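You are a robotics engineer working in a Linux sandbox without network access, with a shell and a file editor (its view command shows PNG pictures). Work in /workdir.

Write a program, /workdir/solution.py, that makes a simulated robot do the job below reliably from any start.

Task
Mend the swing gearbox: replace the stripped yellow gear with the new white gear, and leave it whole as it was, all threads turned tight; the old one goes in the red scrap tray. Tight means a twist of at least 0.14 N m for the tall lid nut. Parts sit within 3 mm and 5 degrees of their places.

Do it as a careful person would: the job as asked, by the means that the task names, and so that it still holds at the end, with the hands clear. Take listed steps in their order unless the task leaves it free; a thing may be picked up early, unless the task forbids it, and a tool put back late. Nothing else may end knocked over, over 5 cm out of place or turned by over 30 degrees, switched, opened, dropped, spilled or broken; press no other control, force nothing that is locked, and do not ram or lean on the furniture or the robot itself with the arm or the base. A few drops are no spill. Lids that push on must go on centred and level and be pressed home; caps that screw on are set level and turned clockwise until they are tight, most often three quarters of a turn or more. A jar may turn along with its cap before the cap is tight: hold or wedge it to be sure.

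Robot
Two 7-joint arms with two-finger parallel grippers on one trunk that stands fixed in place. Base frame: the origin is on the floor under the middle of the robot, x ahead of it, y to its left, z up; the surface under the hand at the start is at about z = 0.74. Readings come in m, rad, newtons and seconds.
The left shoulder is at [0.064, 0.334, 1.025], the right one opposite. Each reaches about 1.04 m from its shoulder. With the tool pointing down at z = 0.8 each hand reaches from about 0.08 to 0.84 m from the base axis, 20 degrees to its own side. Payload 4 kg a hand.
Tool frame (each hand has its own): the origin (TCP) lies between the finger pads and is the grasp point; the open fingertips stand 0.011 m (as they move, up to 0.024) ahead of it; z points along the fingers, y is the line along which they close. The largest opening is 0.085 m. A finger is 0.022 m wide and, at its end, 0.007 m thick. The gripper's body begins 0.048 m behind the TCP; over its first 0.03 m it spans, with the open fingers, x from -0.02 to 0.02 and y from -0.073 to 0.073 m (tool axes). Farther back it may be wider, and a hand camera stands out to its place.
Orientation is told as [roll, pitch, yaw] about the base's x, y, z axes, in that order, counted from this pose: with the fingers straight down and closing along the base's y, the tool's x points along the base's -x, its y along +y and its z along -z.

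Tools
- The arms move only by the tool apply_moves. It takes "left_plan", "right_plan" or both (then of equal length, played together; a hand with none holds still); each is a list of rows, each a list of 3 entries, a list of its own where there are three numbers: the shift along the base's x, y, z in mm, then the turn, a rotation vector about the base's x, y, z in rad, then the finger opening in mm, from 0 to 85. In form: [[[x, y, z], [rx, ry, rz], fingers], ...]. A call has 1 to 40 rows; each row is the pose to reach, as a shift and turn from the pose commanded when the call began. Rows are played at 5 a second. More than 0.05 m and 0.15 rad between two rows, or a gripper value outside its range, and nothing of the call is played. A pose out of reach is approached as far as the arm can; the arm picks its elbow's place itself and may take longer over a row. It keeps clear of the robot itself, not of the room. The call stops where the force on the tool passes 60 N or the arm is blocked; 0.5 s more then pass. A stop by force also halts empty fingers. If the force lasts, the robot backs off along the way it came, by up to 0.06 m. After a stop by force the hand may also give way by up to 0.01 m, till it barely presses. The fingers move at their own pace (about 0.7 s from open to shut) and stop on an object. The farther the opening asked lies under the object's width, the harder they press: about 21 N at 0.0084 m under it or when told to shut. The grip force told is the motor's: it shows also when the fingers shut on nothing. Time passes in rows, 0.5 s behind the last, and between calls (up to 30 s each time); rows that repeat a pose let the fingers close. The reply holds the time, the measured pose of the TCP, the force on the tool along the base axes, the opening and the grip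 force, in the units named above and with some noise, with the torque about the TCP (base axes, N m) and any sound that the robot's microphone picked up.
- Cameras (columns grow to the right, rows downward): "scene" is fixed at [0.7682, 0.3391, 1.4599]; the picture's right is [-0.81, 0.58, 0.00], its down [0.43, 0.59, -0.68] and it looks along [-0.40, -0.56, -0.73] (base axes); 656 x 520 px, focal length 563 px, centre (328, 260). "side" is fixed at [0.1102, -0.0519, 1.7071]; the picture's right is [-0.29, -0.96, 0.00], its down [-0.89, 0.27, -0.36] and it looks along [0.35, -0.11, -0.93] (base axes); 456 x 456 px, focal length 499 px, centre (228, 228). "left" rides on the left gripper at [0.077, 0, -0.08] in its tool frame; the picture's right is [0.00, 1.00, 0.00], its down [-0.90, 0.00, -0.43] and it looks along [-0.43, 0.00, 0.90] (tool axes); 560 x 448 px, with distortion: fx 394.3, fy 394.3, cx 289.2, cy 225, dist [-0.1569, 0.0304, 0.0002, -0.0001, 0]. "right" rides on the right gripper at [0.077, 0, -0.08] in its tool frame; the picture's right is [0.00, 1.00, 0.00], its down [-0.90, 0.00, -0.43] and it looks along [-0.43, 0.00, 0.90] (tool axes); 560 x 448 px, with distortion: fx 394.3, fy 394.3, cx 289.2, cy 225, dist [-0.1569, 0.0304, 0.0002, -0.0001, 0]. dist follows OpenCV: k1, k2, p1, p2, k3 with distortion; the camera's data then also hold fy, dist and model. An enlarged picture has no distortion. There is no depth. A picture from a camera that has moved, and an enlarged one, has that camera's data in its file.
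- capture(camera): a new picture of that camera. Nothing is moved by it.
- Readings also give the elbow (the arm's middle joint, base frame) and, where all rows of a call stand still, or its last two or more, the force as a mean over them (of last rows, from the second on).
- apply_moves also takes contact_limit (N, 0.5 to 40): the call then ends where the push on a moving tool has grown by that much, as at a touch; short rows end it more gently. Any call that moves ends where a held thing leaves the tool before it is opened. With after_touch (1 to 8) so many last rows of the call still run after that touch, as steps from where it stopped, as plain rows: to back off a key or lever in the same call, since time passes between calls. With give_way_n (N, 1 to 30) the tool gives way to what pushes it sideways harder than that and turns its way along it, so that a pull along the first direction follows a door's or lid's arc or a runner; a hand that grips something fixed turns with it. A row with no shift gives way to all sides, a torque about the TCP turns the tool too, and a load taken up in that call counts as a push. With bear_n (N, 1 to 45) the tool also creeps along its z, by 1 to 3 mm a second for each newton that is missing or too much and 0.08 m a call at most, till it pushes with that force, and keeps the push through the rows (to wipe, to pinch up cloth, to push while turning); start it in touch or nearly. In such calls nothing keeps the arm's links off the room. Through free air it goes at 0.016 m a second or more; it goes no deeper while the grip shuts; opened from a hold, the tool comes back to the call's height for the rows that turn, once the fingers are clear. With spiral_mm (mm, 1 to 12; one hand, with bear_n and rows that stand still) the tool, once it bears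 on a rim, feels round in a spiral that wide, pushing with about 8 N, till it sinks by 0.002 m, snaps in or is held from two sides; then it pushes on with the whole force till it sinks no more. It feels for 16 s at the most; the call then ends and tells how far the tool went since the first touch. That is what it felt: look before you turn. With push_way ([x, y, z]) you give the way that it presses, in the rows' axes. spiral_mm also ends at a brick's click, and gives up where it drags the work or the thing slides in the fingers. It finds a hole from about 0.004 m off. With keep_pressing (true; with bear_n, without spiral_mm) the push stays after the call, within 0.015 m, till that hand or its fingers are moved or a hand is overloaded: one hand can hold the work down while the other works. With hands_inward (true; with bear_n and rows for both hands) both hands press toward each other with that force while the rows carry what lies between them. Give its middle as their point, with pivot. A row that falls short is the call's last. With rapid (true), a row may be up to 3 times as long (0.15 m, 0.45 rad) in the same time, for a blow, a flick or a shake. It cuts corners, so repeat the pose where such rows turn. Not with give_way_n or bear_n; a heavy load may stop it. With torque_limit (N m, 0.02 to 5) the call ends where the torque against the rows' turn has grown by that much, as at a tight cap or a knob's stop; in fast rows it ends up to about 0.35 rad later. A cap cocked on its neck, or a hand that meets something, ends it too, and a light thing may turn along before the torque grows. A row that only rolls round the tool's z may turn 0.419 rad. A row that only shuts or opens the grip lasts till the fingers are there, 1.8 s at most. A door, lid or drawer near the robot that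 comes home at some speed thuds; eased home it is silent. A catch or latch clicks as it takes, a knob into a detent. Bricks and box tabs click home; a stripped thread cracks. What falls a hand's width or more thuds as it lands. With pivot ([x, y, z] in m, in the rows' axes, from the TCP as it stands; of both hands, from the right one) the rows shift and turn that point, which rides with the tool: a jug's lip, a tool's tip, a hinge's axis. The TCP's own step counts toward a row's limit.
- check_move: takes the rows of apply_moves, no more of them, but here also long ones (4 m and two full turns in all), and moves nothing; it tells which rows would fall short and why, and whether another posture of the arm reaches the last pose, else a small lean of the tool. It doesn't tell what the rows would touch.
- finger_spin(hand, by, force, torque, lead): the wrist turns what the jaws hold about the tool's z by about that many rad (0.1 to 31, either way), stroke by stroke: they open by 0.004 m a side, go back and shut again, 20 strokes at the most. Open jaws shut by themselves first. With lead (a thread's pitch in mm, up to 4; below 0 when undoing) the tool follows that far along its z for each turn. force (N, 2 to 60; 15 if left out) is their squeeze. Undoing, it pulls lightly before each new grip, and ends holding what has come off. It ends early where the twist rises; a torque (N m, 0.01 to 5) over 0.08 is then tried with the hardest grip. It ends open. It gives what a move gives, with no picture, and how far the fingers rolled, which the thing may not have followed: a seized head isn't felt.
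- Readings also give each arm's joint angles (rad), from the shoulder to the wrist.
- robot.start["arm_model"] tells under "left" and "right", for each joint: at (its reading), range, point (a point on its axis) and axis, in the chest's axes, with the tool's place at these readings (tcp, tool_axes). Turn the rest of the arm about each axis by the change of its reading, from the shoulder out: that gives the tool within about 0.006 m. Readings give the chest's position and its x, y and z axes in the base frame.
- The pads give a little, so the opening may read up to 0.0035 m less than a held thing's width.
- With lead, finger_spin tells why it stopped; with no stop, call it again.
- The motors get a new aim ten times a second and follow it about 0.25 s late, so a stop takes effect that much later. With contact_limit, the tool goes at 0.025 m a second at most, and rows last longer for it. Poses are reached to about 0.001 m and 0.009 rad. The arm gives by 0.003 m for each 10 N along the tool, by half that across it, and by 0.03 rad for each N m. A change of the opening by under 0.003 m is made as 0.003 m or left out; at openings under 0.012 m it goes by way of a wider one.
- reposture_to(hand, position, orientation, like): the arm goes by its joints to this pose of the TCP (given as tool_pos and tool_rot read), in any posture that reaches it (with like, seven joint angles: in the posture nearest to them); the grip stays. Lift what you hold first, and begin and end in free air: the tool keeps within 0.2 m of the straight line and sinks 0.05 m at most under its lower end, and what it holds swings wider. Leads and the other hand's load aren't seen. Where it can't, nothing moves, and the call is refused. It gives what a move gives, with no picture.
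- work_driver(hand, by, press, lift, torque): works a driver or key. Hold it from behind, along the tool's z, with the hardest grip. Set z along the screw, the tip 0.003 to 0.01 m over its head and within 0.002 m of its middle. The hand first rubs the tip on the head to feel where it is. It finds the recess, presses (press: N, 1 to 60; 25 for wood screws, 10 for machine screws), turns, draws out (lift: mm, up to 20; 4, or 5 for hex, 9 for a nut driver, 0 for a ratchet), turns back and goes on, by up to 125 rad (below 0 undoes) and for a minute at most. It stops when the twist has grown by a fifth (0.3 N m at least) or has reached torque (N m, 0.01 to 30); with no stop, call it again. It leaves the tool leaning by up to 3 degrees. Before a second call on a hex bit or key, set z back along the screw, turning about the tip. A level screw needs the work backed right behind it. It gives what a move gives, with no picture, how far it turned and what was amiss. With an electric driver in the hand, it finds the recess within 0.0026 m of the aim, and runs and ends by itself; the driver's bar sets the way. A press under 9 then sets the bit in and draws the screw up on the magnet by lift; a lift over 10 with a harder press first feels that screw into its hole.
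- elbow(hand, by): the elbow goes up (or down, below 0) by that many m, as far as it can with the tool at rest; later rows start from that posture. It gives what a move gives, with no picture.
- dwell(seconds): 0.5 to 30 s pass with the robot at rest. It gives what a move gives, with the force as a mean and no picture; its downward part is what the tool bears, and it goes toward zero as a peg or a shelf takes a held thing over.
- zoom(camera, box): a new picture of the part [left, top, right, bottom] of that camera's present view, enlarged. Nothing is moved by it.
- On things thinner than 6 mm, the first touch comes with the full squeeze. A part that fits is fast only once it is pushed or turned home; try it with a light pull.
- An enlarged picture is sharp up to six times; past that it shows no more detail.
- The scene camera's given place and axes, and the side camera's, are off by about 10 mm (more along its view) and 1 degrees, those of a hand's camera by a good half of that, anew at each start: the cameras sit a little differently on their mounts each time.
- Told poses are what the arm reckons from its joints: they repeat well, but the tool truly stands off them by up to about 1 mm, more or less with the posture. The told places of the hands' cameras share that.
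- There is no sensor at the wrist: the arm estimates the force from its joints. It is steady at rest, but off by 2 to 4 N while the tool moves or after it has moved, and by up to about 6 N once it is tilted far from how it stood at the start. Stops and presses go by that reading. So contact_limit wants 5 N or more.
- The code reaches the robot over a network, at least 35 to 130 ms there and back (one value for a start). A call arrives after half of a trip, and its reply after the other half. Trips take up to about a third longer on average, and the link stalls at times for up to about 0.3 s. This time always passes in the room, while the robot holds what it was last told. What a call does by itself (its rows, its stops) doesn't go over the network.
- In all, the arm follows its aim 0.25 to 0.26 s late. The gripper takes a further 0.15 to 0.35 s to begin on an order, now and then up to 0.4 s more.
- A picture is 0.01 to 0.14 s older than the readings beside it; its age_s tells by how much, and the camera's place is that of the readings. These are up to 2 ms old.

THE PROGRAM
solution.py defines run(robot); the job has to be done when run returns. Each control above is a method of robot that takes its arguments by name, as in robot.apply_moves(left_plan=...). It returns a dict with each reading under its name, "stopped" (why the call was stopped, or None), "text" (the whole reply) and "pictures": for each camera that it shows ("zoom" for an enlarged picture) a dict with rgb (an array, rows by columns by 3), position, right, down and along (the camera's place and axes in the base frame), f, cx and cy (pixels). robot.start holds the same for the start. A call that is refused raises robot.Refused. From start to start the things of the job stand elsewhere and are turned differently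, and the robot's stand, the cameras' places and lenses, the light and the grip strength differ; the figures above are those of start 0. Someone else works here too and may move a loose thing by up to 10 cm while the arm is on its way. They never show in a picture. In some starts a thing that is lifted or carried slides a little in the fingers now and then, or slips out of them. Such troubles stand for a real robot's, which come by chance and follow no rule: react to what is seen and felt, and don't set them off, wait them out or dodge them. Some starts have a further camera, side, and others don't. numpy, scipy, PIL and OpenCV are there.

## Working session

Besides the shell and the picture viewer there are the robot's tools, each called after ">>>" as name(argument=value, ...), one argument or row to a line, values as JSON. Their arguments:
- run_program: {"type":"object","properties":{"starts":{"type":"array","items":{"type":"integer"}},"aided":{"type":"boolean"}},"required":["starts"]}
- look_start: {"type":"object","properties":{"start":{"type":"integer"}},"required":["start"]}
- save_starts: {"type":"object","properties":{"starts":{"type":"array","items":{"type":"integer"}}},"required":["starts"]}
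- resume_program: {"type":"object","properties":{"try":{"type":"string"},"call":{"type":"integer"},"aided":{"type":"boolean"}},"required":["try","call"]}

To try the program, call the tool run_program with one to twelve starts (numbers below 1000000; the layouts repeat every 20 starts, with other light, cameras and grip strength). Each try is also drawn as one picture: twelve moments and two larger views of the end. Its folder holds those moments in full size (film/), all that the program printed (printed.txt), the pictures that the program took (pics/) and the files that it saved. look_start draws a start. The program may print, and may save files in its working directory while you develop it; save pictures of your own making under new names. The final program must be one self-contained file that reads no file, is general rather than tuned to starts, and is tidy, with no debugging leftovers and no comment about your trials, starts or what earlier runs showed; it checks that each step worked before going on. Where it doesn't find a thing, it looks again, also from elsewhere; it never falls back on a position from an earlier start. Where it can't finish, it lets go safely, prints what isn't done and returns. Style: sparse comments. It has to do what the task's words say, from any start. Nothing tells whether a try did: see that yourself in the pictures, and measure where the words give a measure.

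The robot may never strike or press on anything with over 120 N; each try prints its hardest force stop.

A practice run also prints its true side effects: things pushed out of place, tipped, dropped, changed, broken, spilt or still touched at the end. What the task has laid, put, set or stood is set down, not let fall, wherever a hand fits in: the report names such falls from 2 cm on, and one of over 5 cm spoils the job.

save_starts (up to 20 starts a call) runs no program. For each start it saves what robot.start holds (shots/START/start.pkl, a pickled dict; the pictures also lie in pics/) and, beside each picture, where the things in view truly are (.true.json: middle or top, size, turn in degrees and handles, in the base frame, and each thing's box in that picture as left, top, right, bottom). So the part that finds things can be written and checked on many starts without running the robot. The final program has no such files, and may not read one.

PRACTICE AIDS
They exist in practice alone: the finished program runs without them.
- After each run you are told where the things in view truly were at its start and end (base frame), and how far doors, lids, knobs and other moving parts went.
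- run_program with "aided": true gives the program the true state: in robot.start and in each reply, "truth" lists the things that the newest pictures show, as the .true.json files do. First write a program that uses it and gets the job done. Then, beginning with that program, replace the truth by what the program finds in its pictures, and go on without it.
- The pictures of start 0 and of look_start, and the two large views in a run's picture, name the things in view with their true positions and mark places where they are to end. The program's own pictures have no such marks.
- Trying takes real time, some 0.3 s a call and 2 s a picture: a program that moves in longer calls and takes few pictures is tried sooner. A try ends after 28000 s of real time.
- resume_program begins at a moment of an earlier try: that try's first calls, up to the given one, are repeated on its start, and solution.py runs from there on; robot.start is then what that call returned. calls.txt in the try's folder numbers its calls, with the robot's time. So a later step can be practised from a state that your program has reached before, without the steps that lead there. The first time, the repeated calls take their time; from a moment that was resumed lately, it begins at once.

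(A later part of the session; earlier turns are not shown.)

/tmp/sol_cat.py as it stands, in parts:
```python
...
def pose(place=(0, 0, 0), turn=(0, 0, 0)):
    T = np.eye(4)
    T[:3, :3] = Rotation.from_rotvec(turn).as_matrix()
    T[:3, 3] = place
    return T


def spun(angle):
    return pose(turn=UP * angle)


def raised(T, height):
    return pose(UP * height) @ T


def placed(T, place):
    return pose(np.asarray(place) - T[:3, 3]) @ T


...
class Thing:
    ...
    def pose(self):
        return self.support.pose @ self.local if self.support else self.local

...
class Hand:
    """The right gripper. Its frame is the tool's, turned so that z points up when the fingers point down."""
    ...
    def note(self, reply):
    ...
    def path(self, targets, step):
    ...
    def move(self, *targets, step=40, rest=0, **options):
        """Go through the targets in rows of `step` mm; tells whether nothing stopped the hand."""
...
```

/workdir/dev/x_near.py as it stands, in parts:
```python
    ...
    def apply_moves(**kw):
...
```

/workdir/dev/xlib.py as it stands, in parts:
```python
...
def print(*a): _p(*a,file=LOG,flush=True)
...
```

```bash
cd /workdir; grep -n "#222 \|#224 " runs/037_start106/log.txt | cut -c1-900; sed -n 215,228p runs/037_start106/calls.txt | cut -c1-400; cat runs/037_start106/printed.txt; grep -n "#22[12]" -B1 -A1 runs/037_start106/log.txt | cut -c1-200; for f in runs/03[3-7]_*/log.txt; do echo -n "$(grep -o 'ey-0\.[0-9]*' $f | sort | tail -1) "; done
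```

```text
444: 476.4 #222         TRUE tall lid nut (0.394, -0.354, 0.768) -160.0 81
445: 476.4 #222      apply_ 32  [ 399.3 -339.9  789.9] [-0.187, -0.297, -1.612] F [ 0.5 -2.4  0. ] Tz -0.07 w20.0 g29 ey-0.53 sw-101 q7 0.25 the right upper arm leant on something, up to 134 N hardest press of base, trunk or arm so far: 128 N stops so far: 1 stopped in row 1 (right hand): the arm was blocked (upper arm on something outside); the commanded pose is now the measured one
449: 481.4 #224         TRUE tall lid nut (0.37, -0.299, 0.785) -157.0 71
450: 481.4 #224      apply_ 40 {'contact_limit': 7} [ 377.8 -291.4  809.5] [-0.167, -0.115, -1.934] F [-0.1 -2.   0.2] Tz 0.04 w20.0 g30 ey-0.54 sw-114 q7 0.04 the right upper arm leant on something, up to 70 N hardest press of base, trunk or arm so far: 128 N stops so far: 2 stopped in row 12 (right hand): the arm was blocked (upper arm on something outside); the commanded pose is now the measured one
215 465.9 s capture
216 466.0 s zoom
217 467.6 s apply_moves
218 470.0 s apply_moves
219 471.4 s apply_moves
220 472.8 s apply_moves
221 473.4 s check_move
222 476.4 s apply_moves
223 477.6 s apply_moves
224 481.4 s apply_moves
225 486.7 s apply_moves
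226 488.1 s apply_moves
227 489.8 s apply_moves
228 491.1 s apply_moves
The arm keeps its posture.
The gearbox is mended and the old gear is in the tray.
t=1344 elbow -0.55 calls 637
443- 472.8 #220 lay_down lid nut
444: 476.4 #222         TRUE tall lid nut (0.394, -0.354, 0.768) -160.0 81
445: 476.4 #222      apply_ 32  [ 399.3 -339.9  789.9] [-0.187, -0.297, -1.612] F [ 0.5 -2.4  0. ] Tz -0.07 w20.0 g29 ey-0.53 sw-101 q7 0.25 the right upper arm leant on something, up to 134 N hardest
446- 477.6 #223         TRUE tall lid nut (0.405, 0.088, 0.772) -51.0 0
ey-0.41 ey-0.41 ey-0.43 ey-0.42 ey-0.40 ey-0.35 ey-0.40 ey-0.43 ey-0.34 ey-0.34 ey-0.36 ey-0.34 ey-0.36 ey-0.34 ey-0.34 ey-0.37 ey-0.41 ey-0.39 ey-0.54 ey-0.41 ey-0.35 ey-0.54 ey-0.35 ey-0.34 ey-0.38 ey-0.34 ey-0.54 ey-0.34 ey-0.37 ey-0.39 ey-0.34 ey-0.35 ey-0.43 ey-0.36 ey-0.36 ey-0.40 ey-0.55 ey-0.42 ey-0.38 ey-0.42 ey-0.34 ey-0.40 
```

```bash
cd /workdir; grep -l "ey-0.5" runs/03[3-7]_*/log.txt; for f in $(grep -l "ey-0.5" runs/03[3-6]_*/log.txt); do echo == $f; n=$(grep -n "ey-0.5" $f | head -1 | cut -d: -f1); sed -n "$((n-12)),$((n+8))p" $f | grep -v " fit \|look\|TRUE" | cut -c1-260; done
```

```text
runs/035_start64/log.txt
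runs/035_start67/log.txt
runs/036_start0/log.txt
runs/037_start106/log.txt
== runs/035_start64/log.txt
== runs/035_start67/log.txt
== runs/036_start0/log.txt
 471.8 #214      apply_ 14  [ 503.9 -179.4  912.6] [-0.001, 0.0, 3.14] F [ 0.4  2.1 -0.3] Tz 0.0 w19.6 g0 ey-0.29 sw54 q7 -0.42
 471.8 #216    find_part 0.51 [ 476.51 -179.11  766.03] r[0.254, -2.113, 0.045] 15.5s
 471.8 #216   -> find_loose old gear 0.63 [ 476.47 -178.91  765.83] r[0.25, -2.125, 0.059]
 471.8 #216   -> seek old gear None [ 476.47 -178.91  765.83] r[0.25, -2.125, 0.059]
 471.8 #216 take old gear
 471.8 #217   -> choose_grasp old gear hand [ 469.37 -187.17  780.99] r[-0.336, 0.579, -2.853] w34 o40 proper False clr -14.7
 505.2 #218      apply_ 8  [ 454.4 -202.5  908.3] [-0.372, 0.564, -2.962] F [-1.3 -0.7 -3. ] Tz -0.07 w51.2 g0 ey-0.48 sw-56 q7 0.53
 510.0 #219      apply_ 21 {'contact_limit': 10} [ 454.5 -202.8  808.7] [-0.375, 0.562, -2.963] F [ 0.4  0.  -2.9] Tz 0.18 w51.2 g0 ey-0.52 sw-93 q7 0.60
 510.0 #221   -> track room True [ 390.02 -149.27  739.65] r[0.0, 0.0, 0.0]sed: invalid option -- '1'
Usage: sed [OPTION]... {script-only-if-no-other-script} [input-file]...

  -n, --quiet, --silent
                 suppress automatic printing of pattern space
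      --debug
                 annotate program execution
  -e script, --expression=script
                 add the script to the commands to be executed
  -f script-file, --file=script-file
                 add the contents of script-file to the commands to be executed
  --follow-symlinks
                 follow symlinks when processing in place
  -i[SUFFIX], --in-place[=SUFFIX]
                 edit files in place (makes backup if SUFFIX supplied)
  -l N, --line-length=N
                 specify the desired line-wrap length for the 'l' command
  --posix
                 disable all GNU extensions.
  -E, -r, --regexp-extended
                 use extended regular expressions in the script
                 (for portability use POSIX -E).
  -s, --separate
                 consider files as separate rather than as a single,
                 continuous long stream.
      --sandbox
                 operate in sandbox mode (disable e/r/w commands).
  -u, --unbuffered
                 load minimal amounts of data from the input files and flush
                 the output buffers more often
  -z, --null-data
                 separate lines by NUL characters
      --help     display this help and exit
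      --version  output version information and exit

If no -e, --expression, -f, or --file option is given, then the first
non-option argument is taken as the sed script to interpret.  All
remaining arguments are names of input files; if no input files are
specified, then the standard input is read.

GNU sed home page: <https://www.gnu.org/software/sed/>.
General help using GNU software: <https://www.gnu.org/gethelp/>.
sed: invalid option -- '1'
Usage: sed [OPTION]... {script-only-if-no-other-script} [input-file]...

  -n, --quiet, --silent
                 suppress automatic printing of pattern space
      --debug
                 annotate program execution
  -e script, --expression=script
                 add the script to the commands to be executed
  -f script-file, --file=script-file
                 add the contents of script-file to the commands to be executed
  --follow-symlinks
                 follow symlinks when processing in place
  -i[SUFFIX], --in-place[=SUFFIX]
                 edit files in place (makes backup if SUFFIX supplied)
  -l N, --line-length=N
                 specify the desired line-wrap length for the 'l' command
  --posix
                 disable all GNU extensions.
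  -E, -r, --regexp-extended
                 use extended regular expressions in the script
                 (for portability use POSIX -E).
  -s, --separate
                 consider files as separate rather than as a single,
                 continuous long stream.
      --sandbox
                 operate in sandbox mode (disable e/r/w commands).
  -u, --unbuffered
                 load minimal amounts of data from the input files and flush
                 the output buffers more often
  -z, --null-data
                 separate lines by NUL characters
      --help     display this help and exit
      --version  output version information and exit

If no -e, --expression, -f, or --file option is given, then the first
non-option argument is taken as the sed script to interpret.  All
remaining arguments are names of input files; if no input files are
specified, then the standard input is read.

GNU sed home page: <https://www.gnu.org/software/sed/>.
General help using GNU software: <https://www.gnu.org/gethelp/>.
```

```bash
cd /workdir; cat > solution.py <<'EOF'
import numpy as np
from scipy.spatial.transform import Rotation as R
EOF
cat src/[a-d]_*.py > solution.py; cat >> solution.py <<'EOF'

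def run(robot):
    hand = Hand(robot); hand.opening = 11
    print(robot.start['right_joint angles'], robot.start['right_elbow'])
    T = pose((246.9, -52.5, 779)) @ spun(2.0) @ pose(turn=(0, 1.1, 0))
    up = raised(hand.aim, 120); top = raised(T, 125)
    def check(name, *targets):
        rows = hand.rows(hand.path(targets, 40))[:40]
        r = robot.check_move(right_plan=rows)
        print(name, len(rows), r['text'][:500], {k: v for k, v in r.items() if k not in ('text', 'pictures', 'truth')})
    check('all', up, top)
    check('up', up)
    hand.move(up); print(hand.elbow, hand.stopped)
    check('top', top)
    mid = placed(up, (400, -130, 950))
    hand.move(mid); print(hand.elbow, hand.stopped)
    check('top', top)
    poses = hand.path([top], 40)
    for k in range(0, len(poses), 5):
        r = robot.apply_moves(right_plan=hand.rows(poses[k:k + 5])); hand.note(r); hand.aim = hand.pose
        print(k, r['time_s'], hand.elbow, r['right_joint angles'], r['stopped'], [l for l in r['text'].split('\n') if not l.startswith(('left', 'right', 'chest', 'time'))])
EOF
```

```text
(no output)
```

>>> resume_program(
  try="037_start106",
  call=220,
)

```text
start 106: the program ran to its end; ended at 486 s after 12 calls; force stops 0; side effects: gb nut is still touched; picture: runs/038_start106/film.png
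truly, at the start (base frame, m): new white gear middle [0.296, 0.022, 0.762], turned -97.0 degrees; gearbox lid middle [0.39, -0.157, 0.816], turned -90.0 degrees; tall lid nut middle [0.39, -0.108, 0.822], turned -90.0 degrees; tall lid nut middle [0.39, -0.206, 0.822], turned -90.0 degrees; blue swing knob middle [0.39, -0.15, 0.851], turned -90.0 degrees; scrap top [0.301, -0.34, 0.744], turned -80.0 degrees; gearbox leaflet middle [0.741, -0.084, 0.873], turned -82.0 degrees; table fan motor middle [0.439, -0.147, 0.795], turned -90.0 degrees; red scrap tray middle [0.301, -0.34, 0.754], turned -80.0 degrees; gearbox parts board middle [0.333, 0.065, 0.75], turned -106.0 degrees
truly, at the end (base frame, m): new white gear middle [0.275, -0.15, 0.75], turned -109.0 degrees; gearbox lid middle [0.39, -0.157, 0.816], turned -90.0 degrees; tall lid nut middle [0.405, 0.088, 0.772], turned -51.0 degrees; tall lid nut middle [0.255, -0.07, 0.886], turned 88.0 degrees; blue swing knob middle [0.284, 0.115, 0.764], turned 179.0 degrees; scrap top [0.301, -0.34, 0.744], turned -80.0 degrees; gearbox parts board middle [0.333, 0.065, 0.75], turned -106.0 degrees; table fan motor middle [0.439, -0.147, 0.795], turned -90.0 degrees; red scrap tray middle [0.301, -0.34, 0.754], turned -80.0 degrees; red work shorts middle [0.437, 0.395, 0.767], its own corners (two of the hem, then the upper outer ends) [[0.48, 0.357, 0.741], [0.475, 0.484, 0.741], [0.478, 0.425, 0.753], [0.526, 0.395, 0.741]], the middle of its top edge [0.461, 0.536, 0.774], 24% lying open
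[0.016, 0.691, -0.239, 1.977, 0.513, 0.834, 0.864] [0.327, -0.3311, 1.3501]
all 32 right hand would fall short: row 19, 20, 21, 22, 23, 26 (row 19: joint 4 at its end (1 is at the shoulder); short by 0.011 m and 0.105 rad; another posture of the arm reaches the last pose) {'stopped': None, 'right hand would fall short': 'row 19, 20, 21, 22, 23, 26 (row 19: joint 4 at its end (1 is at the shoulder); short by 0.011 m and 0.105 rad; another posture of the arm reaches the last pose)'}
up 4 every row is in reach {'stopped': None, 'every row is in reach': ''}
[ 241.9 -345.  1404.2] 
top 28 right hand would fall short: row 15, 16, 17, 18, 19, 22 (row 15: joint 4 at its end (1 is at the shoulder); short by 0.011 m and 0.105 rad; another posture of the arm reaches the last pose) {'stopped': None, 'right hand would fall short': 'row 15, 16, 17, 18, 19, 22 (row 15: joint 4 at its end (1 is at the shoulder); short by 0.011 m and 0.105 rad; another posture of the arm reaches the last pose)'}
[ 275.  -254.2 1379.1] 
top 28 every row is in reach {'stopped': None, 'every row is in reach': ''}
0 478.0 [ 214.9 -300.  1415. ] [0.229, 0.391, -0.375, 1.775, 0.019, 1.103, 0.436] None []
5 479.6 [ 127.2 -317.1 1440. ] [0.274, 0.168, -0.332, 2.126, -0.101, 0.653, 0.038] None []
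10 481.9 [  82.9 -299.  1444. ] [1.066, 0.091, 0.052, 2.356, 0.749, 0.452, -1.578] None []
15 483.7 [  63.9 -180.1 1418.1] [1.581, 0.361, 0.173, 2.218, 0.859, 0.899, -2.471] None []
20 485.2 [  47.1  -53.  1341.2] [1.637, 0.716, 0.222, 1.812, 0.552, 1.356, -2.611] None []
25 486.4 [  58.8    3.8 1280.8] [1.59, 0.913, 0.267, 1.543, 0.391, 1.637, -2.625] None []
```

```bash
cd /workdir && wc -l src/*.py && cat src/d_hand.py
```

```text
  349 src/a_core.py
  160 src/b_models.py
  172 src/c_find.py
  205 src/d_hand.py
  552 src/e_job.py
   83 src/z_dev.py
 1521 total

# ---------------------------------------------------------------- the arm

CAMERA, SIGHT = np.array([-77.0, 0.0, 80.0]), np.array([0.43, 0.0, -0.903])
SHOULDER = np.array([64.0, -334.0, 1025.0])
UPPER_ARM, FOREARM, WRIST = 421.0, 314.0, 310.0
LOWEST_YAW = 0.45
INWARD_POSTURE = [1.2, 0.25, 0.8, 1.7, 0.15, 1.45, -2.0]


class Dropped(Exception):
    """The part has left the fingers."""


def viewpoint(point, yaw, tilt, distance, roll=0.0):
    """The pose of the hand from which its camera looks straight at a point."""
    T = spun(yaw) @ pose(turn=[0, tilt, 0]) @ pose(turn=[roll, 0, 0])
    return placed(T, point - mapped(T, CAMERA + SIGHT * distance))


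def wrist_yaw(T):
    """The heading as an angle within the wrist's range."""
    return (heading(T) - LOWEST_YAW) % (2 * PI) + LOWEST_YAW


def strain(T):
    """How near a pose brings the elbow or the wrist to a limit; beyond 1 it is out of reach."""
    arm = mapped(T, UP * WRIST) - SHOULDER
    span, way = np.linalg.norm(arm), unit(arm)
    bend = np.arccos(np.clip((span ** 2 + FOREARM ** 2 - UPPER_ARM ** 2) / (2 * span * FOREARM), -1, 1))
    forearm = way * np.cos(bend) + unit(way * way[2] - UP) * np.sin(bend)
    return max(abs(span - 485) / 239, np.arccos(np.clip(-forearm @ T[:3, 2], -1, 1)) / 2.0, abs(wrist_yaw(T) - 3.6) / 2.85)


class Hand:
    """The right gripper. Its frame is the tool's, turned so that z points up when the fingers point down."""

    def __init__(self, robot):
        self.robot, self.fix, self.mounts, self.snapped = robot, np.eye(4), [], False
        self.opening, self.held, self.grasp = 85.0, None, None
        self.note(robot.start)
        self.aim = self.pose

    def note(self, reply):
        turn = Rotation.from_euler('xyz', reply['right_tool_rot']).as_rotvec()
        self.pose = pose(np.array(reply['right_tool_pos']) * 1000, turn)
        self.width = reply['right_grip_width'] * 1000
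        self.wrist = reply['right_joint angles'][6]
        self.elbow = np.array(reply['right_elbow']) * 1000
        self.stopped = reply['stopped'] or ('out of reach' if 'out of reach' in reply['text'] else '')
        self.snapped |= 'snap' in reply['text']

    def elbow_strays(self):
        """Tells whether the elbow has drifted toward the wall or the trunk, beyond its swing with the hand's heading."""
        inward = unit(np.cross(UP, mapped(self.pose, UP * WRIST) - SHOULDER))
        return not 0 < (self.elbow - SHOULDER) @ inward + 45 * (wrist_yaw(self.pose) - 1.3) < 200

    def overhang(self, T):
        """How far the gripper and what it holds reach below the TCP."""
        points = gripper(round(self.opening)).corners
        if self.held:
            points = np.vstack([points, mapped(self.held.local, self.held.corners)])
        return -(points @ T[2, :3]).min()

    def path(self, targets, step):
        poses, A, middle = [], self.aim, self.wrist + 3.3
        yaw = middle + wrap(heading(A) - middle)
        for B in targets:
            a = np.r_[A[:3, 3], yaw, rotvec(spun(-yaw) @ A)]
            yaw = yaw + wrap(heading(B) - yaw) if abs(wrap(heading(B) - yaw)) < 0.1 else wrist_yaw(B)
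            b = np.r_[B[:3, 3], yaw, rotvec(spun(-yaw) @ B)]
            count = int(max(gap(A, B) / step, (abs(b[3] - a[3]) + np.linalg.norm((b - a)[4:])) / 0.148)) + 1
            poses += [pose(x[:3], UP * x[3]) @ pose(turn=x[4:]) for x in np.linspace(a, b, count + 1)[1:]]
            A = B
        return poses

    def rows(self, poses):
        rows, turn = [], np.zeros(3)
        for T in poses:
            short = rotvec(T @ inverse(self.aim))
            long = short * (1 - 2 * PI / (np.linalg.norm(short) + 1e-12))
            turn = min(short, long, key=lambda way: np.linalg.norm(way - turn))
            rows.append([(T - self.aim)[:3, 3].tolist(), turn.tolist(), float(self.opening)])
        return rows

    def reaches(self, *targets):
        rows = self.rows(self.path(targets, 45))
        rows = rows[::-1][::len(rows) // 40 + 1][::-1]
        return 'every row is in reach' in self.robot.check_move(right_plan=rows)['text']

    def move(self, *targets, step=40, rest=0, **options):
        """Go through the targets in rows of `step` mm; tells whether nothing stopped the hand."""
        poses = self.path(targets, step)
        poses += poses[-1:] * rest
        for first in range(0, len(poses), 40):
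            start, played = self.aim, poses[first:first + 40]
            self.note(self.robot.apply_moves(right_plan=self.rows(played), **options))
            self.aim = self.pose if self.stopped or 'bear_n' in options else played[-1]
            if 'as was asked' in self.stopped and 'contact_limit' in options:
                way = (played[-1] - start)[:3, 3]
                share = (self.pose - start)[:3, 3] @ way / (way @ way + 1e-9)
                self.aim = placed(min(played, key=lambda T: gap(T, self.pose)), start[:3, 3] + share * way)
            if self.held and (self.width < self.grasp.width - 5 or 'left the tool' in self.stopped):
                raise Dropped()
            if self.stopped:
                return False
        return True

    def fingers(self, opening):
        self.opening = opening
        self.move(self.aim, rest=1)

    def press(self, force, **options):
        self.move(self.aim, rest=2, bear_n=force, **options)

    def twist(self, angle, torque):
        """Turn on clockwise what is between the fingers; tells whether it took that torque."""
        self.note(self.robot.finger_spin(hand='right', by=angle, force=35, torque=torque, lead=PITCH))
        self.aim, self.opening = self.pose, self.width
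        return 'torque' in self.stopped

    def reposture(self, T):
        orientation = Rotation.from_matrix(T[:3, :3]).as_euler('xyz').tolist()
        try:
            self.note(self.robot.reposture_to(hand='right', position=(T[:3, 3] / 1000).tolist(), orientation=orientation,
                                              like=INWARD_POSTURE))
            self.aim = self.pose
        except self.robot.Refused:
            print('The arm keeps its posture.')

    def view(self, reply):
        picture = next(iter(reply['pictures'].values()))
        if 'zoom' not in reply['pictures']:
            told = told_camera(picture)
            self.mounts.append(inverse(self.pose) @ told)
            self.pose = told @ inverse(np.mean(self.mounts, axis=0))
        return View(picture, self.fix, [(finger_mask(self.width), self.pose)])

    def look(self):
        wide = self.view(self.robot.capture(camera='right'))
        lag = inverse(self.aim) @ self.pose
        self.aim = self.aim @ pose(0.5 * lag[:3, 3], 0.3 * rotvec(lag))
        return wide

    def zoom(self, wide, points, margin):
        """An enlarged picture of these points, which the picture just taken shows."""
        uv, size = wide.project(np.array(points)), np.array(wide.rgb.shape[1::-1])
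        half = size * np.clip(((np.ptp(uv, axis=0) / 2 + margin * wide.scale(points[0])) / size).max(), 0.1, 0.45)
        centre = np.clip((uv.min(0) + uv.max(0)) / 2, half, size - half)
        return self.view(self.robot.zoom(camera='right', box=np.r_[centre - half, centre + half].astype(int).tolist()))

    def inspect(self, points, margin):
        wide = self.look()
        return [wide, self.zoom(wide, points, margin)]


def park_left_arm(robot):
    shift = np.array([280.0, 500.0, 1130.0]) - np.array(robot.start['left_tool_pos']) * 1000
    steps = np.linspace(0, shift, int(np.linalg.norm(shift) / 45) + 2)[1:]
    robot.apply_moves(left_plan=[[step.tolist(), [0, 0, 0], 85] for step in steps])


# ---------------------------------------------------------------- grasps

# The hand's pose in the part's frame, the width between the pads, their opening, and whether it is the carrying grasp.
Grasp = namedtuple('Grasp', 'local width opening proper')
PITCHES = np.arange(-0.75, 1.11, 0.05)
VERTICALS = np.c_[-np.sin(PITCHES), 0 * PITCHES, np.cos(PITCHES)]


def stances(part, grasp):
    """For each pitch of the hand: how badly a part so held would settle when let go, and the hand's height for it."""
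    held = inverse(grasp.local)
    lows = (mapped(held, part.corners) @ VERTICALS.T).min(0)
    falls = (lows + 0.5 - (gripper(round(grasp.opening)).corners @ VERTICALS.T).min(0)).clip(0)
    tilts = np.arccos(np.clip(VERTICALS @ held[:3, 2], -1, 1))
    upsets = [(rest, np.abs(tilts - rest) + 0.02 * falls) for rest, _ in part.rests]
    costs = np.min([rest + 0.5 * upset + 4 * (upset > (0.45 if rest else part.steady)) for rest, upset in upsets], axis=0)
    return costs + 0.03 * falls + 20 * (falls > 6) + 0.1 * np.abs(PITCHES), falls - lows


def proper_grasps(part, opening):
    return [Grasp(pose(part.hold) @ spun(np.arctan2(-way[0], way[1])), part.width, opening, True)
            for way in part.pinches[0].ways]


def side_grasps(part):
    """Grasps of a loose part at any pitch, with the pads more or less far over it, and their costs."""
    T = part.pose
    floor = mapped(T, part.corners)[:, 2].min()
    for rank, pinch in enumerate(part.pinches):
        for across in pinch.ways @ T[:3, :3].T:
            if abs(across[2]) > 0.55:
                continue
            frame = pose(mapped(T, pinch.point))
            ahead = unit(np.cross(across, UP))
            frame[:3, :3] = np.c_[ahead, across, np.cross(ahead, across)]
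            for pitch, aside, depth in product(PITCHES[::3], (0, -5, 5), (10, 7, 5, 3.5)):
                hand = frame @ pose(turn=(0, pitch, 0)) @ pose((aside, 0, tip_reach(pinch.width) - depth))
                grasp = Grasp(inverse(T) @ hand, pinch.width, min(pinch.width + 14, 85), False)
                if strain(hand) < 1 and mapped(hand, gripper(round(grasp.opening)).corners)[:, 2].min() > floor + 0.5:
                    cost = 4 * stances(part, grasp)[0].min() + 0.5 * rank + 2 * abs(across[2]) + 0.03 * abs(aside) + 5 / depth
                    yield cost, grasp
                    yield cost + 1, grasp._replace(opening=pinch.width + 6)
```

```bash
cd /workdir && sed -n 1,420p src/e_job.py
```

```text
# ---------------------------------------------------------------- the bench

SURVEY = [(390, -300), (390, -130), (390, 40)]
WIDER_SURVEY = [(300, -220), (500, -220), (500, 0), (300, 0), (390, 200), (390, -400)]
ROUND_GEARBOX = [(PI / 2, 0, 180, 0), (PI / 2, 0.35, 190, 0), (PI / 2 + 0.6, 0, 200, 0.3),
                 (PI, 0, 200, 0), (3 * PI / 2, 0, 200, 0), (PI + 0.6, 0.35, 260, 0)]
ROUND_PART = [(PI / 2, 0.45), (PI / 2, -0.05), (PI, 0), (3 * PI / 2, 0), (5.9, 0)]
CRUISE = TABLE + 135
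HOME = pose((400, -130, 1030), UP * PI / 2)
FAINT, SEEN, SURE = 0.22, 0.3, 0.42


class Bench:
    """What is known of the things on the table, and how to get about and look at them."""

    def __init__(self, robot):
        self.hand = Hand(robot)
        self.room = Thing('room', ROOM)
        self.gearbox, self.board, self.tray = Thing('gearbox', GEARBOX), Thing('board', BOARD), Thing('tray', TRAY)
        self.knob, self.nuts, self.lid, self.spring = knob(), [nut() for _ in STUDS], lid(), spring()
        self.old, self.new = gear('old gear', yellow), gear('new gear', white)
        self.parts = [self.knob, *self.nuts, self.lid, self.spring, self.old, self.new]
        self.things = [self.gearbox, self.board, self.tray, *self.parts]

    def others(self, *things, room=False):
        known = [other for other in self.things + [self.room] * room if other.local is not None]
        return [(other.shape, other.pose) for other in known if other not in things]

    def clearance(self, T, opening, *spared):
        """The least gap between the gripper and anything known."""
        body = gripper(round(opening))
        points, back = mapped(T, body.points), inverse(T)
        return min((min(shape.distance(mapped(inverse(P), points)), body.distance(mapped(back @ P, shape.points)))
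                    for shape, P in self.others(*spared, room=True)), default=np.inf)

    def route(self, target):
        """The poses over the hand and over the target between which it clears everything."""
        ends = self.hand.aim, target
        height = CRUISE + max(map(self.hand.overhang, ends))
        return [raised(T, max(0, height - T[2, 3])) for T in ends]

    def go_home(self):
        if self.cruise(HOME) or self.hand.aim[2, 3] - self.hand.overhang(self.hand.aim) > CRUISE + 50:
            self.hand.reposture(HOME)

    def travel(self, target):
        """Go to a pose over the work; tells whether the hand got there."""
        if self.hand.elbow_strays() and gap(self.hand.aim, target) > 60:
            self.go_home()
        return self.cruise(target)

    def cruise(self, target):
        hand, route = self.hand, self.route(target)
        if np.hypot(*(target - hand.aim)[:2, 3]) < 4 and swing(hand.aim, target) < 0.1:
            arrived = hand.move(target, step=5, rest=1, contact_limit=10)
        elif gap(route[1], target) < 1:
            arrived = hand.move(*route, rest=2)
        else:
            arrived = hand.move(*route) and hand.move(target, step=5, rest=1, contact_limit=10)
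        if not arrived:
            hand.move(raised(hand.aim, 25), rest=2)
        return arrived

    def look_at(self, point, yaw=PI / 2, tilt=0.35, distance=440, roll=0.0):
        """A view of a point, from as near the given side as reach and room allow; none if they don't."""
        for pitch, side in (0, 0), (-0.15, 0), (0, 0.2), (0.2, 0), (-0.3, 0), (0, -0.2), (0, 0.4), (0.4, 0):
            T = viewpoint(np.asarray(point, float), yaw, tilt + pitch, distance, roll + side)
            if strain(T) < 1 and self.clearance(T, self.hand.opening, self.hand.held) > 8:
                self.travel(T)
                return [self.hand.look()]
        return []

    def survey(self, places):
        return [view for x, y in places for view in self.look_at((x, y, TABLE))]

    def close_views(self, part, point):
        """Enlarged views of a part at this point, from three sides from which nothing hides it."""
        views, others = [], self.others(part)
        for yaw, tilt in ROUND_PART:
            eye = mapped(viewpoint(point, yaw, tilt, 260), CAMERA)
            front = point + UP * 4 + unit(eye - point) * 12
            hidden = any(shape.hides(mapped(inverse(T), [front]), mapped(inverse(T), eye))[0] for shape, T in others)
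            if len(views) < 3 and not hidden:
                views += [self.hand.zoom(wide, [point], 22 + 1.3 * part.size) for wide in self.look_at(point, yaw, tilt, 260)]
        return views

    def find_everything(self):
        self.hand.reposture(viewpoint(np.r_[SURVEY[0], TABLE], PI / 2, 0.35, 440))
        views = self.survey(SURVEY)
        rough = find_gearbox(views)
        if rough.score < 0.5:
            views += self.survey(WIDER_SURVEY[:-1])
            rough = find_gearbox(views)
        if rough.score < 0.3:
            raise Trouble('the gearbox was not found')
        rough = pose([*rough.pose[:2, 3], TABLE]) @ spun(heading(rough.pose))
        close = [view for way in ROUND_GEARBOX for view in self.look_at(mapped(rough, [0, -7, 90]), *way)]
        match = calibrate(close + views[1:2], rough)
        if match.score < 0.5:
            raise Trouble('the gearbox could not be measured')
        self.hand.fix = close[0].fix
        for view in views:
            view.fix = self.hand.fix
        self.gearbox.is_at(match.pose)
        self.room.is_at(pose(match.pose[:3, 3]))
        self.assign_seats()
        self.find_support(self.tray, views)
        self.find_support(self.board, views)
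        likely = spots(views, white, self.new.size, TABLE + 15, self.others(self.board, self.tray, room=True))
        self.seek(self.new, likely[0] if likely else self.gearbox.pose[:3, 3])

    def assign_seats(self):
        seats = [(self.knob, 0, 99, SHAFT_TOP, PI), (self.lid, 0, 58, SHAFT_TOP, PI / 2),
                 (self.spring, 0, 72, SHAFT_TOP, PI / 2), (self.old, 0, 52, SHAFT_TOP, PI / 2)]
        for part, y, z, top, yaw in seats + [(nut, y, 62, STUD_TOP, PI) for nut, y in zip(self.nuts, STUDS)]:
            part.seat = part.place = Place(self.gearbox, pose([0, y, z]), top - z, yaw + heading(self.gearbox.pose))
            part.support, part.local = self.gearbox, part.seat.local

    def find_support(self, thing, views=()):
        """Find the tray or the board, or the gearbox anew."""
        others = self.others(thing, *(part for part in self.parts if part.support is thing))
        for places in ([] if views else SURVEY), WIDER_SURVEY:
            views = [*views, *self.survey(places)]
            if thing is self.gearbox:
                match = best(follow(GEARBOX, thing.pose, [view], self.others(thing), 120) for view in views)
            else:
                match = find_oblong(thing.shape, views, (95, 255) if thing is self.tray else (15, 95), others)
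            if match.pose is None:
                continue
            T = pose([*match.pose[:2, 3], self.room.pose[2, 3]]) @ spun(heading(match.pose))
            close = self.look_at(T[:3, 3], PI if thing is self.tray else PI / 2, 0.05, 270) or views
            T, score = follow(thing.shape, T, close, others, 10)
            if thing is self.board:
                close = close + self.look_at(T[:3, 3], PI / 2, 0.6, 270)
                T, _ = best(fit(PEGS, T @ spun(turn), close, [1, 1, 1, 1e-3, 1e-3, 0.02], (2, 1.2, 0.8, 0.5), others)
                            for turn in (0, PI))
            if score > 0.25:
                return thing.is_at(T)
        raise Trouble(f'the {thing.name} was not found')

    def find_on_post(self, part, place):
        seat = place.support.pose @ place.local
        views = self.close_views(part, mapped(seat, part.centre) + UP * 5)
        if not views:
            return NO_MATCH
        starts = [scan(part.shape, [raised(seat, rise) @ spun(spin) for spin in part.spins(0.072)[:4]], views, 3, part.size / 25)[0]
                  for rise in (0, 4, 8)]
        return best(refit(part, start, views, self.others(part), 1e-3) for start in starts)

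    def likely_spots(self, part, wide):
        """Where a picture may show the part: on things of other colours, or on open ground."""
        unlike = [other for other in self.parts if other.tint is not part.tint and other.paint is not part.paint]
        others, places = self.others(room=True), []
        for known, count in (self.others(self.gearbox, self.board, self.tray, *unlike, room=True), 3), (others, 4):
            places += [spot for spot in spots([wide], part.tint, part.size, TABLE + 15, known)
                       if levels(spot, wide, others) and all(np.linalg.norm(spot - seen) > part.size for seen in places)][:count]
        return places

    def find_loose(self, part, wide):
        """Enlarge the likeliest spots of the picture just taken, and measure the best of them from near."""
        others, guess = self.others(part, room=True), NO_MATCH
        for spot in self.likely_spots(part, wide):
            if guess.score < 0.55:
                guess = best([guess, find_part(part, spot, [self.hand.zoom(wide, [spot], 22 + 1.3 * part.size)], others)])
        if guess.score < FAINT:
            return NO_MATCH
        point = mapped(guess.pose, part.centre)
        views = self.close_views(part, point)
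        return best([find_part(part, point, views, others), refit(part, guess.pose, views, others, 0.12)]) if views else guess

    def sightings(self, part, near, places):
        for place in places:
            if place and place.post:
                yield self.find_on_post(part, place), place
        box = self.gearbox.pose[:2, 3]
        looks = [(near[:2], PI / 2, 0.35), (near[:2], 3 * PI / 2, 0.1), (box, 3 * PI / 2, 0), (box, 5.9, 0), (box, PI / 2, 0)]
        for (x, y), yaw, tilt in looks + [(place, PI / 2, 0.35) for place in SURVEY + WIDER_SURVEY]:
            for wide in self.look_at((x, y, TABLE), yaw, tilt, 420):
                yield self.find_loose(part, wide), None

    def seek(self, part, near, places=()):
        """Find a part: on the posts of these places, then round a point, round the gearbox and all over the table."""
        part.support = part.local = part.place = None
        found = [(FAINT, None, None)]
        for (T, score), place in self.sightings(part, near, places):
            if T is not None:
                found.append((score * 0.7 ** sum(gap(T, miss) < 8 for miss in part.misses), T, place))
            if found[-1][0] > SURE:
                break
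        _, T, part.place = max(found, key=lambda sighting: sighting[0])
        if T is None:
            raise Trouble(f'the {part.name} was not found')
        part.lay(part.place.support if part.place else self.room, T)

    def track(self, support, views):
        """Bring the pose of a support up to date; tells whether it stood about where it was believed."""
        if support is self.room:
            return True
        before, others = support.pose, self.others(support)
        T, score = follow(support.shape, before, views, others, 15)
        if support is self.board:
            T, _ = fit(PEGS, T, views, [0.6, 0.6, 0.1, 1e-4, 1e-4, 0.005], (1, 0.6, 0.4), others)
        if score < FAINT:
            self.find_support(support)
            return False
        support.is_at(T)
        return gap(before, T) < 4

    def sight(self, part, views):
        """Measure a part where it is believed to be; tells whether it is there."""
        T, upright = part.pose, lean(part.pose) < 0.05
        play = 0.7 if part.place and part.place.post and part is not self.spring else 2.0
        slack = [play, play, 0.2, 1e-3, 1e-3, part.spin_slack] if upright else [play, play, 0.4, 0.02, 0.02, 0.04]
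        turns = (0, -0.07, 0.07, 0.14) if part.period == TOOTH else (0,)
        match = best(fit(part.outline(T), T @ spun(turn), views, slack, (reach, 0.6, 0.4), self.others(part),
                         inverse(T) @ pose(part.middle)) for turn in turns for reach in (1, 2.5))
        seen = match.score > (SEEN if upright else FAINT)
        if seen:
            part.is_at(match.pose)
        return seen

    def sight_held(self, part, views):
        """Measure how the part sits between the pads, along which it may have slid."""
        axes, others = inverse(part.local) @ pose(-UP * 15), self.others(part)

        def fitted(slide, slack, reach):
            start = self.hand.pose @ raised(part.local, -slide)
            return fit(part.outline(start), start, views, slack + [0.003, 0.003, part.spin_slack], (reach, 0.6, 0.4), others, axes)

        firm = best(fitted(0, [1, 0.3, 0.15], reach) for reach in (1, 1.8))
        slid = best(fitted(slide, [0.1, 0.3, 1], 1) for slide in range(2, 13, 2))
        sideways = abs((inverse(self.hand.pose) @ firm.pose - part.local)[0, 3])
        match = slid if slid.score > firm.score * (1.15 if sideways < 1.5 else 0.95) else firm
        if match.score > FAINT:
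            part.is_at(match.pose)


# ---------------------------------------------------------------- the job

STROKE = (0.9, 5.9)
Option = namedtuple('Option', 'cost pose opening choice')


class Job(Bench):
    def __init__(self, robot):
        super().__init__(robot)
        self.steps = []

    def ranked(self, options, room, spared, shunned):
        """Options from the cheapest on. It costs extra to leave the gripper under `room` mm, or to be like a shunned pose."""
        queue = [(option.cost + 10 * max(0, strain(option.pose) - 0.85), i, 0) for i, option in enumerate(options)]
        heapq.heapify(queue)
        while queue:
            cost, i, stage = heapq.heappop(queue)
            _, T, opening, _ = options[i]
            if stage < 2 and any(gap(T, bad) < 45 and swing(T, bad) < 0.25 for bad in shunned):
                heapq.heappush(queue, (cost + 6, i, 2))
            elif stage % 2 == 0:
                tight = self.clearance(T, opening, *spared)
                around = min(self.clearance(way, opening, *spared) for way in (raised(T, 4), T @ pose(UP * 35)))
                heapq.heappush(queue, (cost + 0.5 * max(0, room - around) + 6 * max(0, -tight), i, stage + 1))
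            else:
                yield options[i]

    def choose(self, options, room, spared, failed=()):
        """The best option that is in reach, if need be from a fresh posture."""
        for patience in 6, 40:
            shunned = list(failed)
            for _, T, _, choice in islice(self.ranked(options, room, spared, shunned), patience):
                if self.hand.reaches(*self.route(T), T):
                    return choice
                shunned.append(T)
            self.go_home()
        raise Trouble('a place is out of reach')

    def choose_grasp(self, part, failed):
        yaw, T = part.place.yaw if part.place else PI / 2, part.pose
        grasps = [(0.0 if part.place else 1.0, grasp) for grasp in proper_grasps(part, part.opening)]
        if not part.place:
            grasps += [(0.0, grasp) for grasp in proper_grasps(part, part.width + 14)]
            grasps += [(3 + cost, grasp) for cost, grasp in side_grasps(part)]
        options = [Option(cost + 0.1 * abs(wrist_yaw(T @ grasp.local) - yaw) + lean(T @ grasp.local), T @ grasp.local, grasp.opening, grasp)
                   for cost, grasp in grasps if strain(T @ grasp.local) < 1]
        return self.choose(options, 1.5 if part.place else 4, [part] if part.place else [], failed)

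    def inspect(self, part, *points):
        return self.hand.inspect([part.middle, *points], 10 + 0.8 * part.width)

    def take(self, part):
        """Pick a part up, from above if it stands free."""
        hand, failed = self.hand, []
        for _ in range(8):
            grasp = self.choose_grasp(part, failed)
            post = part.place.post if part.place else 0
            hover = pose(UP * (max(post, part.height) + 38 - part.hold[2] if grasp.proper else 35))
            hand.opening = min(grasp.opening + 12, 85)
            arrived = self.travel(part.pose @ grasp.local @ hover)
            views = self.inspect(part)
            if not self.track(part.support, views):
                continue
            if not self.sight(part, views):
                part.misses.append(part.pose)
                self.seek(part, part.middle, [part.place])
            elif arrived and self.grip(part, grasp, hover):
                return part.misses.clear()
            else:
                failed.append(part.pose @ grasp.local)
                if not part.place:
                    self.seek(part, part.middle)
        raise Trouble(f'the {part.name} could not be taken')

    def grip(self, part, grasp, hover):
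        """Close on the part and draw it off its place; tells whether it is in the hand."""
        hand, T = self.hand, part.pose @ grasp.local
        threaded = part in self.nuts and part.place is part.seat
        if threaded:
            T = placed(spun(STROKE[0]), T[:3, 3])
        hand.opening, hand.grasp = grasp.opening, grasp
        hand.move(T @ hover, rest=1)
        hand.move(T, step=4, contact_limit=7)
        if gap(hand.pose, T) < 2.5:
            hand.fingers(grasp.width - 9)
            if abs(hand.width - grasp.width) > 2.5:
                part.misses.append(part.pose)
            elif (not threaded or self.unscrew(part)) and self.draw_off(part):
                return True
            hand.fingers(grasp.opening)
        hand.move(hand.aim @ hover, step=10)
        return False

    def draw_off(self, part):
        hand, place, support, start = self.hand, part.place, part.support, self.hand.aim
        if part is self.old and not self.new.seat:
            self.new.seat = place._replace(local=place.local @ spun(heading(part.local)))
        part.lay(hand, part.pose)
        hand.held, part.place = part, None
        clear = raised(start, (place.post if place else 0) + 14)
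        if any(hand.move(clear, step=4, contact_limit=14) for _ in range(2 if part is self.knob else 1)):
            return True
        hand.move(start, step=4, contact_limit=7)
        part.lay(support, part.pose)
        hand.held, part.place = None, place
        return False

    def choose_spot(self, part, used):
        """The hand's pose for setting the held part down on free table: upright, or else handy for the next grasp."""
        grasp, others, options = self.hand.grasp, self.others(part), []
        costs, heights = stances(part, grasp._replace(local=inverse(part.local)))
        for x, y in product(range(-135, 130, 20), range(-160, 340, 20)):
            spot = mapped(self.room.pose, (x, y, 0))
            free = min(shape.distance(mapped(inverse(T), [spot + UP * 3])) for shape, T in others) - part.size
            if free > 15 and strain(pose(spot + part.hold) @ spun(PI)) < 0.93:
                for yaw, k in product(np.arange(1, 6.3, 0.5), {costs.argmin(), (costs + 5 * np.abs(PITCHES)).argmin()}):
                    T = spun(yaw) @ pose(turn=(0, PITCHES[k], 0))
                    T = placed(T, spot + UP * heights[k] - mapped(T @ part.local, part.centre) * [1, 1, 0])
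                    cost = 4 * costs[k] + 0.08 * max(0, 50 - free) + np.hypot(x, y) / 200 + 0.1 * yaw
                    if costs[k] > 1:
                        x_foot, y_foot = -(T @ part.local)[:2, 2]
                        righting = pose(spot + UP * 25) @ spun(np.arctan2(y_foot, x_foot)) @ pose(turn=(0, -0.45, 0))
                        cost += 20 * max(0, strain(righting) - 0.8) + 2 * abs(x_foot) + 0.04 * max(0, 90 - free)
                    options += [Option(cost, raised(T, 10), grasp.opening, T)] * bool(strain(T) < 1)
        return self.choose(options, 10, [part], used)

    def lay_down(self, part, used=()):
        """Set the held part on the table, in another way than with the `used` poses; returns the hand's pose."""
        hand, target = self.hand, self.choose_spot(part, used)
        self.travel(raised(target, 25))
        hand.move(raised(target, 12), step=4, contact_limit=7)
        hand.move(raised(target, -3), step=2, contact_limit=6)
        part.lay(self.room, part.pose)
        hand.held = part.place = None
        hand.fingers(hand.grasp.opening)
        hand.move(hand.aim @ pose(UP * 45), step=8)
        return target

    def stroke(self, nut, start, end, squeeze):
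        """Turn a nut from one heading of the hand to another, following its thread."""
        hand, grasp = self.hand, mapped(nut.pose, nut.hold)
        if hand.opening > nut.width:
            hand.move(pose(grasp) @ spun(start))
            hand.fingers(nut.width - squeeze)
        rise = (end - start) * LEAD
        nut.is_at(raised(nut.pose, rise))
        hand.move(pose(grasp + UP * rise) @ spun(end))

    def unscrew(self, nut):
        """Turn the nut until a light pull lifts it; tells whether it came free."""
        hand = self.hand
        for _ in range(12):
            self.stroke(nut, *STROKE, 9)
            if nut.local[2, 3] > nut.seat.local[2, 3] + THREAD:
                turned = hand.aim
                if hand.move(raised(turned, 5), step=1, contact_limit=6):
                    nut.is_at(raised(nut.pose, 5))
                    return True
                hand.move(turned, step=2)
                nut.is_at(raised(nut.pose, -0.4))
            hand.fingers(nut.opening)
        return False

    def tighten(self, nut, angle, torque):
        self.hand.fingers(nut.opening)
        self.hand.move(pose(mapped(nut.pose, nut.hold)) @ spun(3.5))
        return self.hand.twist(angle, torque)

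    def screw(self, nut):
        """Run the nut down with a light grip, then tighten it in short turns; tells whether it is tight."""
        hand, axis = self.hand, pose(nut.pose[:3, 3])
        turns = np.linspace(0, wrist_yaw(hand.aim) - STROKE[0], 24)
        hand.move(*(raised(axis @ spun(-turn) @ inverse(axis) @ hand.aim, -turn * LEAD) for turn in turns[1:]))
        nut.local = raised(nut.seat.local, THREAD - turns[-1] * LEAD)
        for _ in range(5):
            hand.fingers(nut.opening)
            self.stroke(nut, STROKE[1], STROKE[0] + 0.3, 4.5)
        nut.local = nut.seat.local
        tight = any(self.tighten(nut, 0.7, torque) for torque in [0.18] * 10 + [0.15] * 6)
        for torque in (0.21, 0.25) if tight else ():
            self.tighten(nut, 0.35, torque)
        return tight
```

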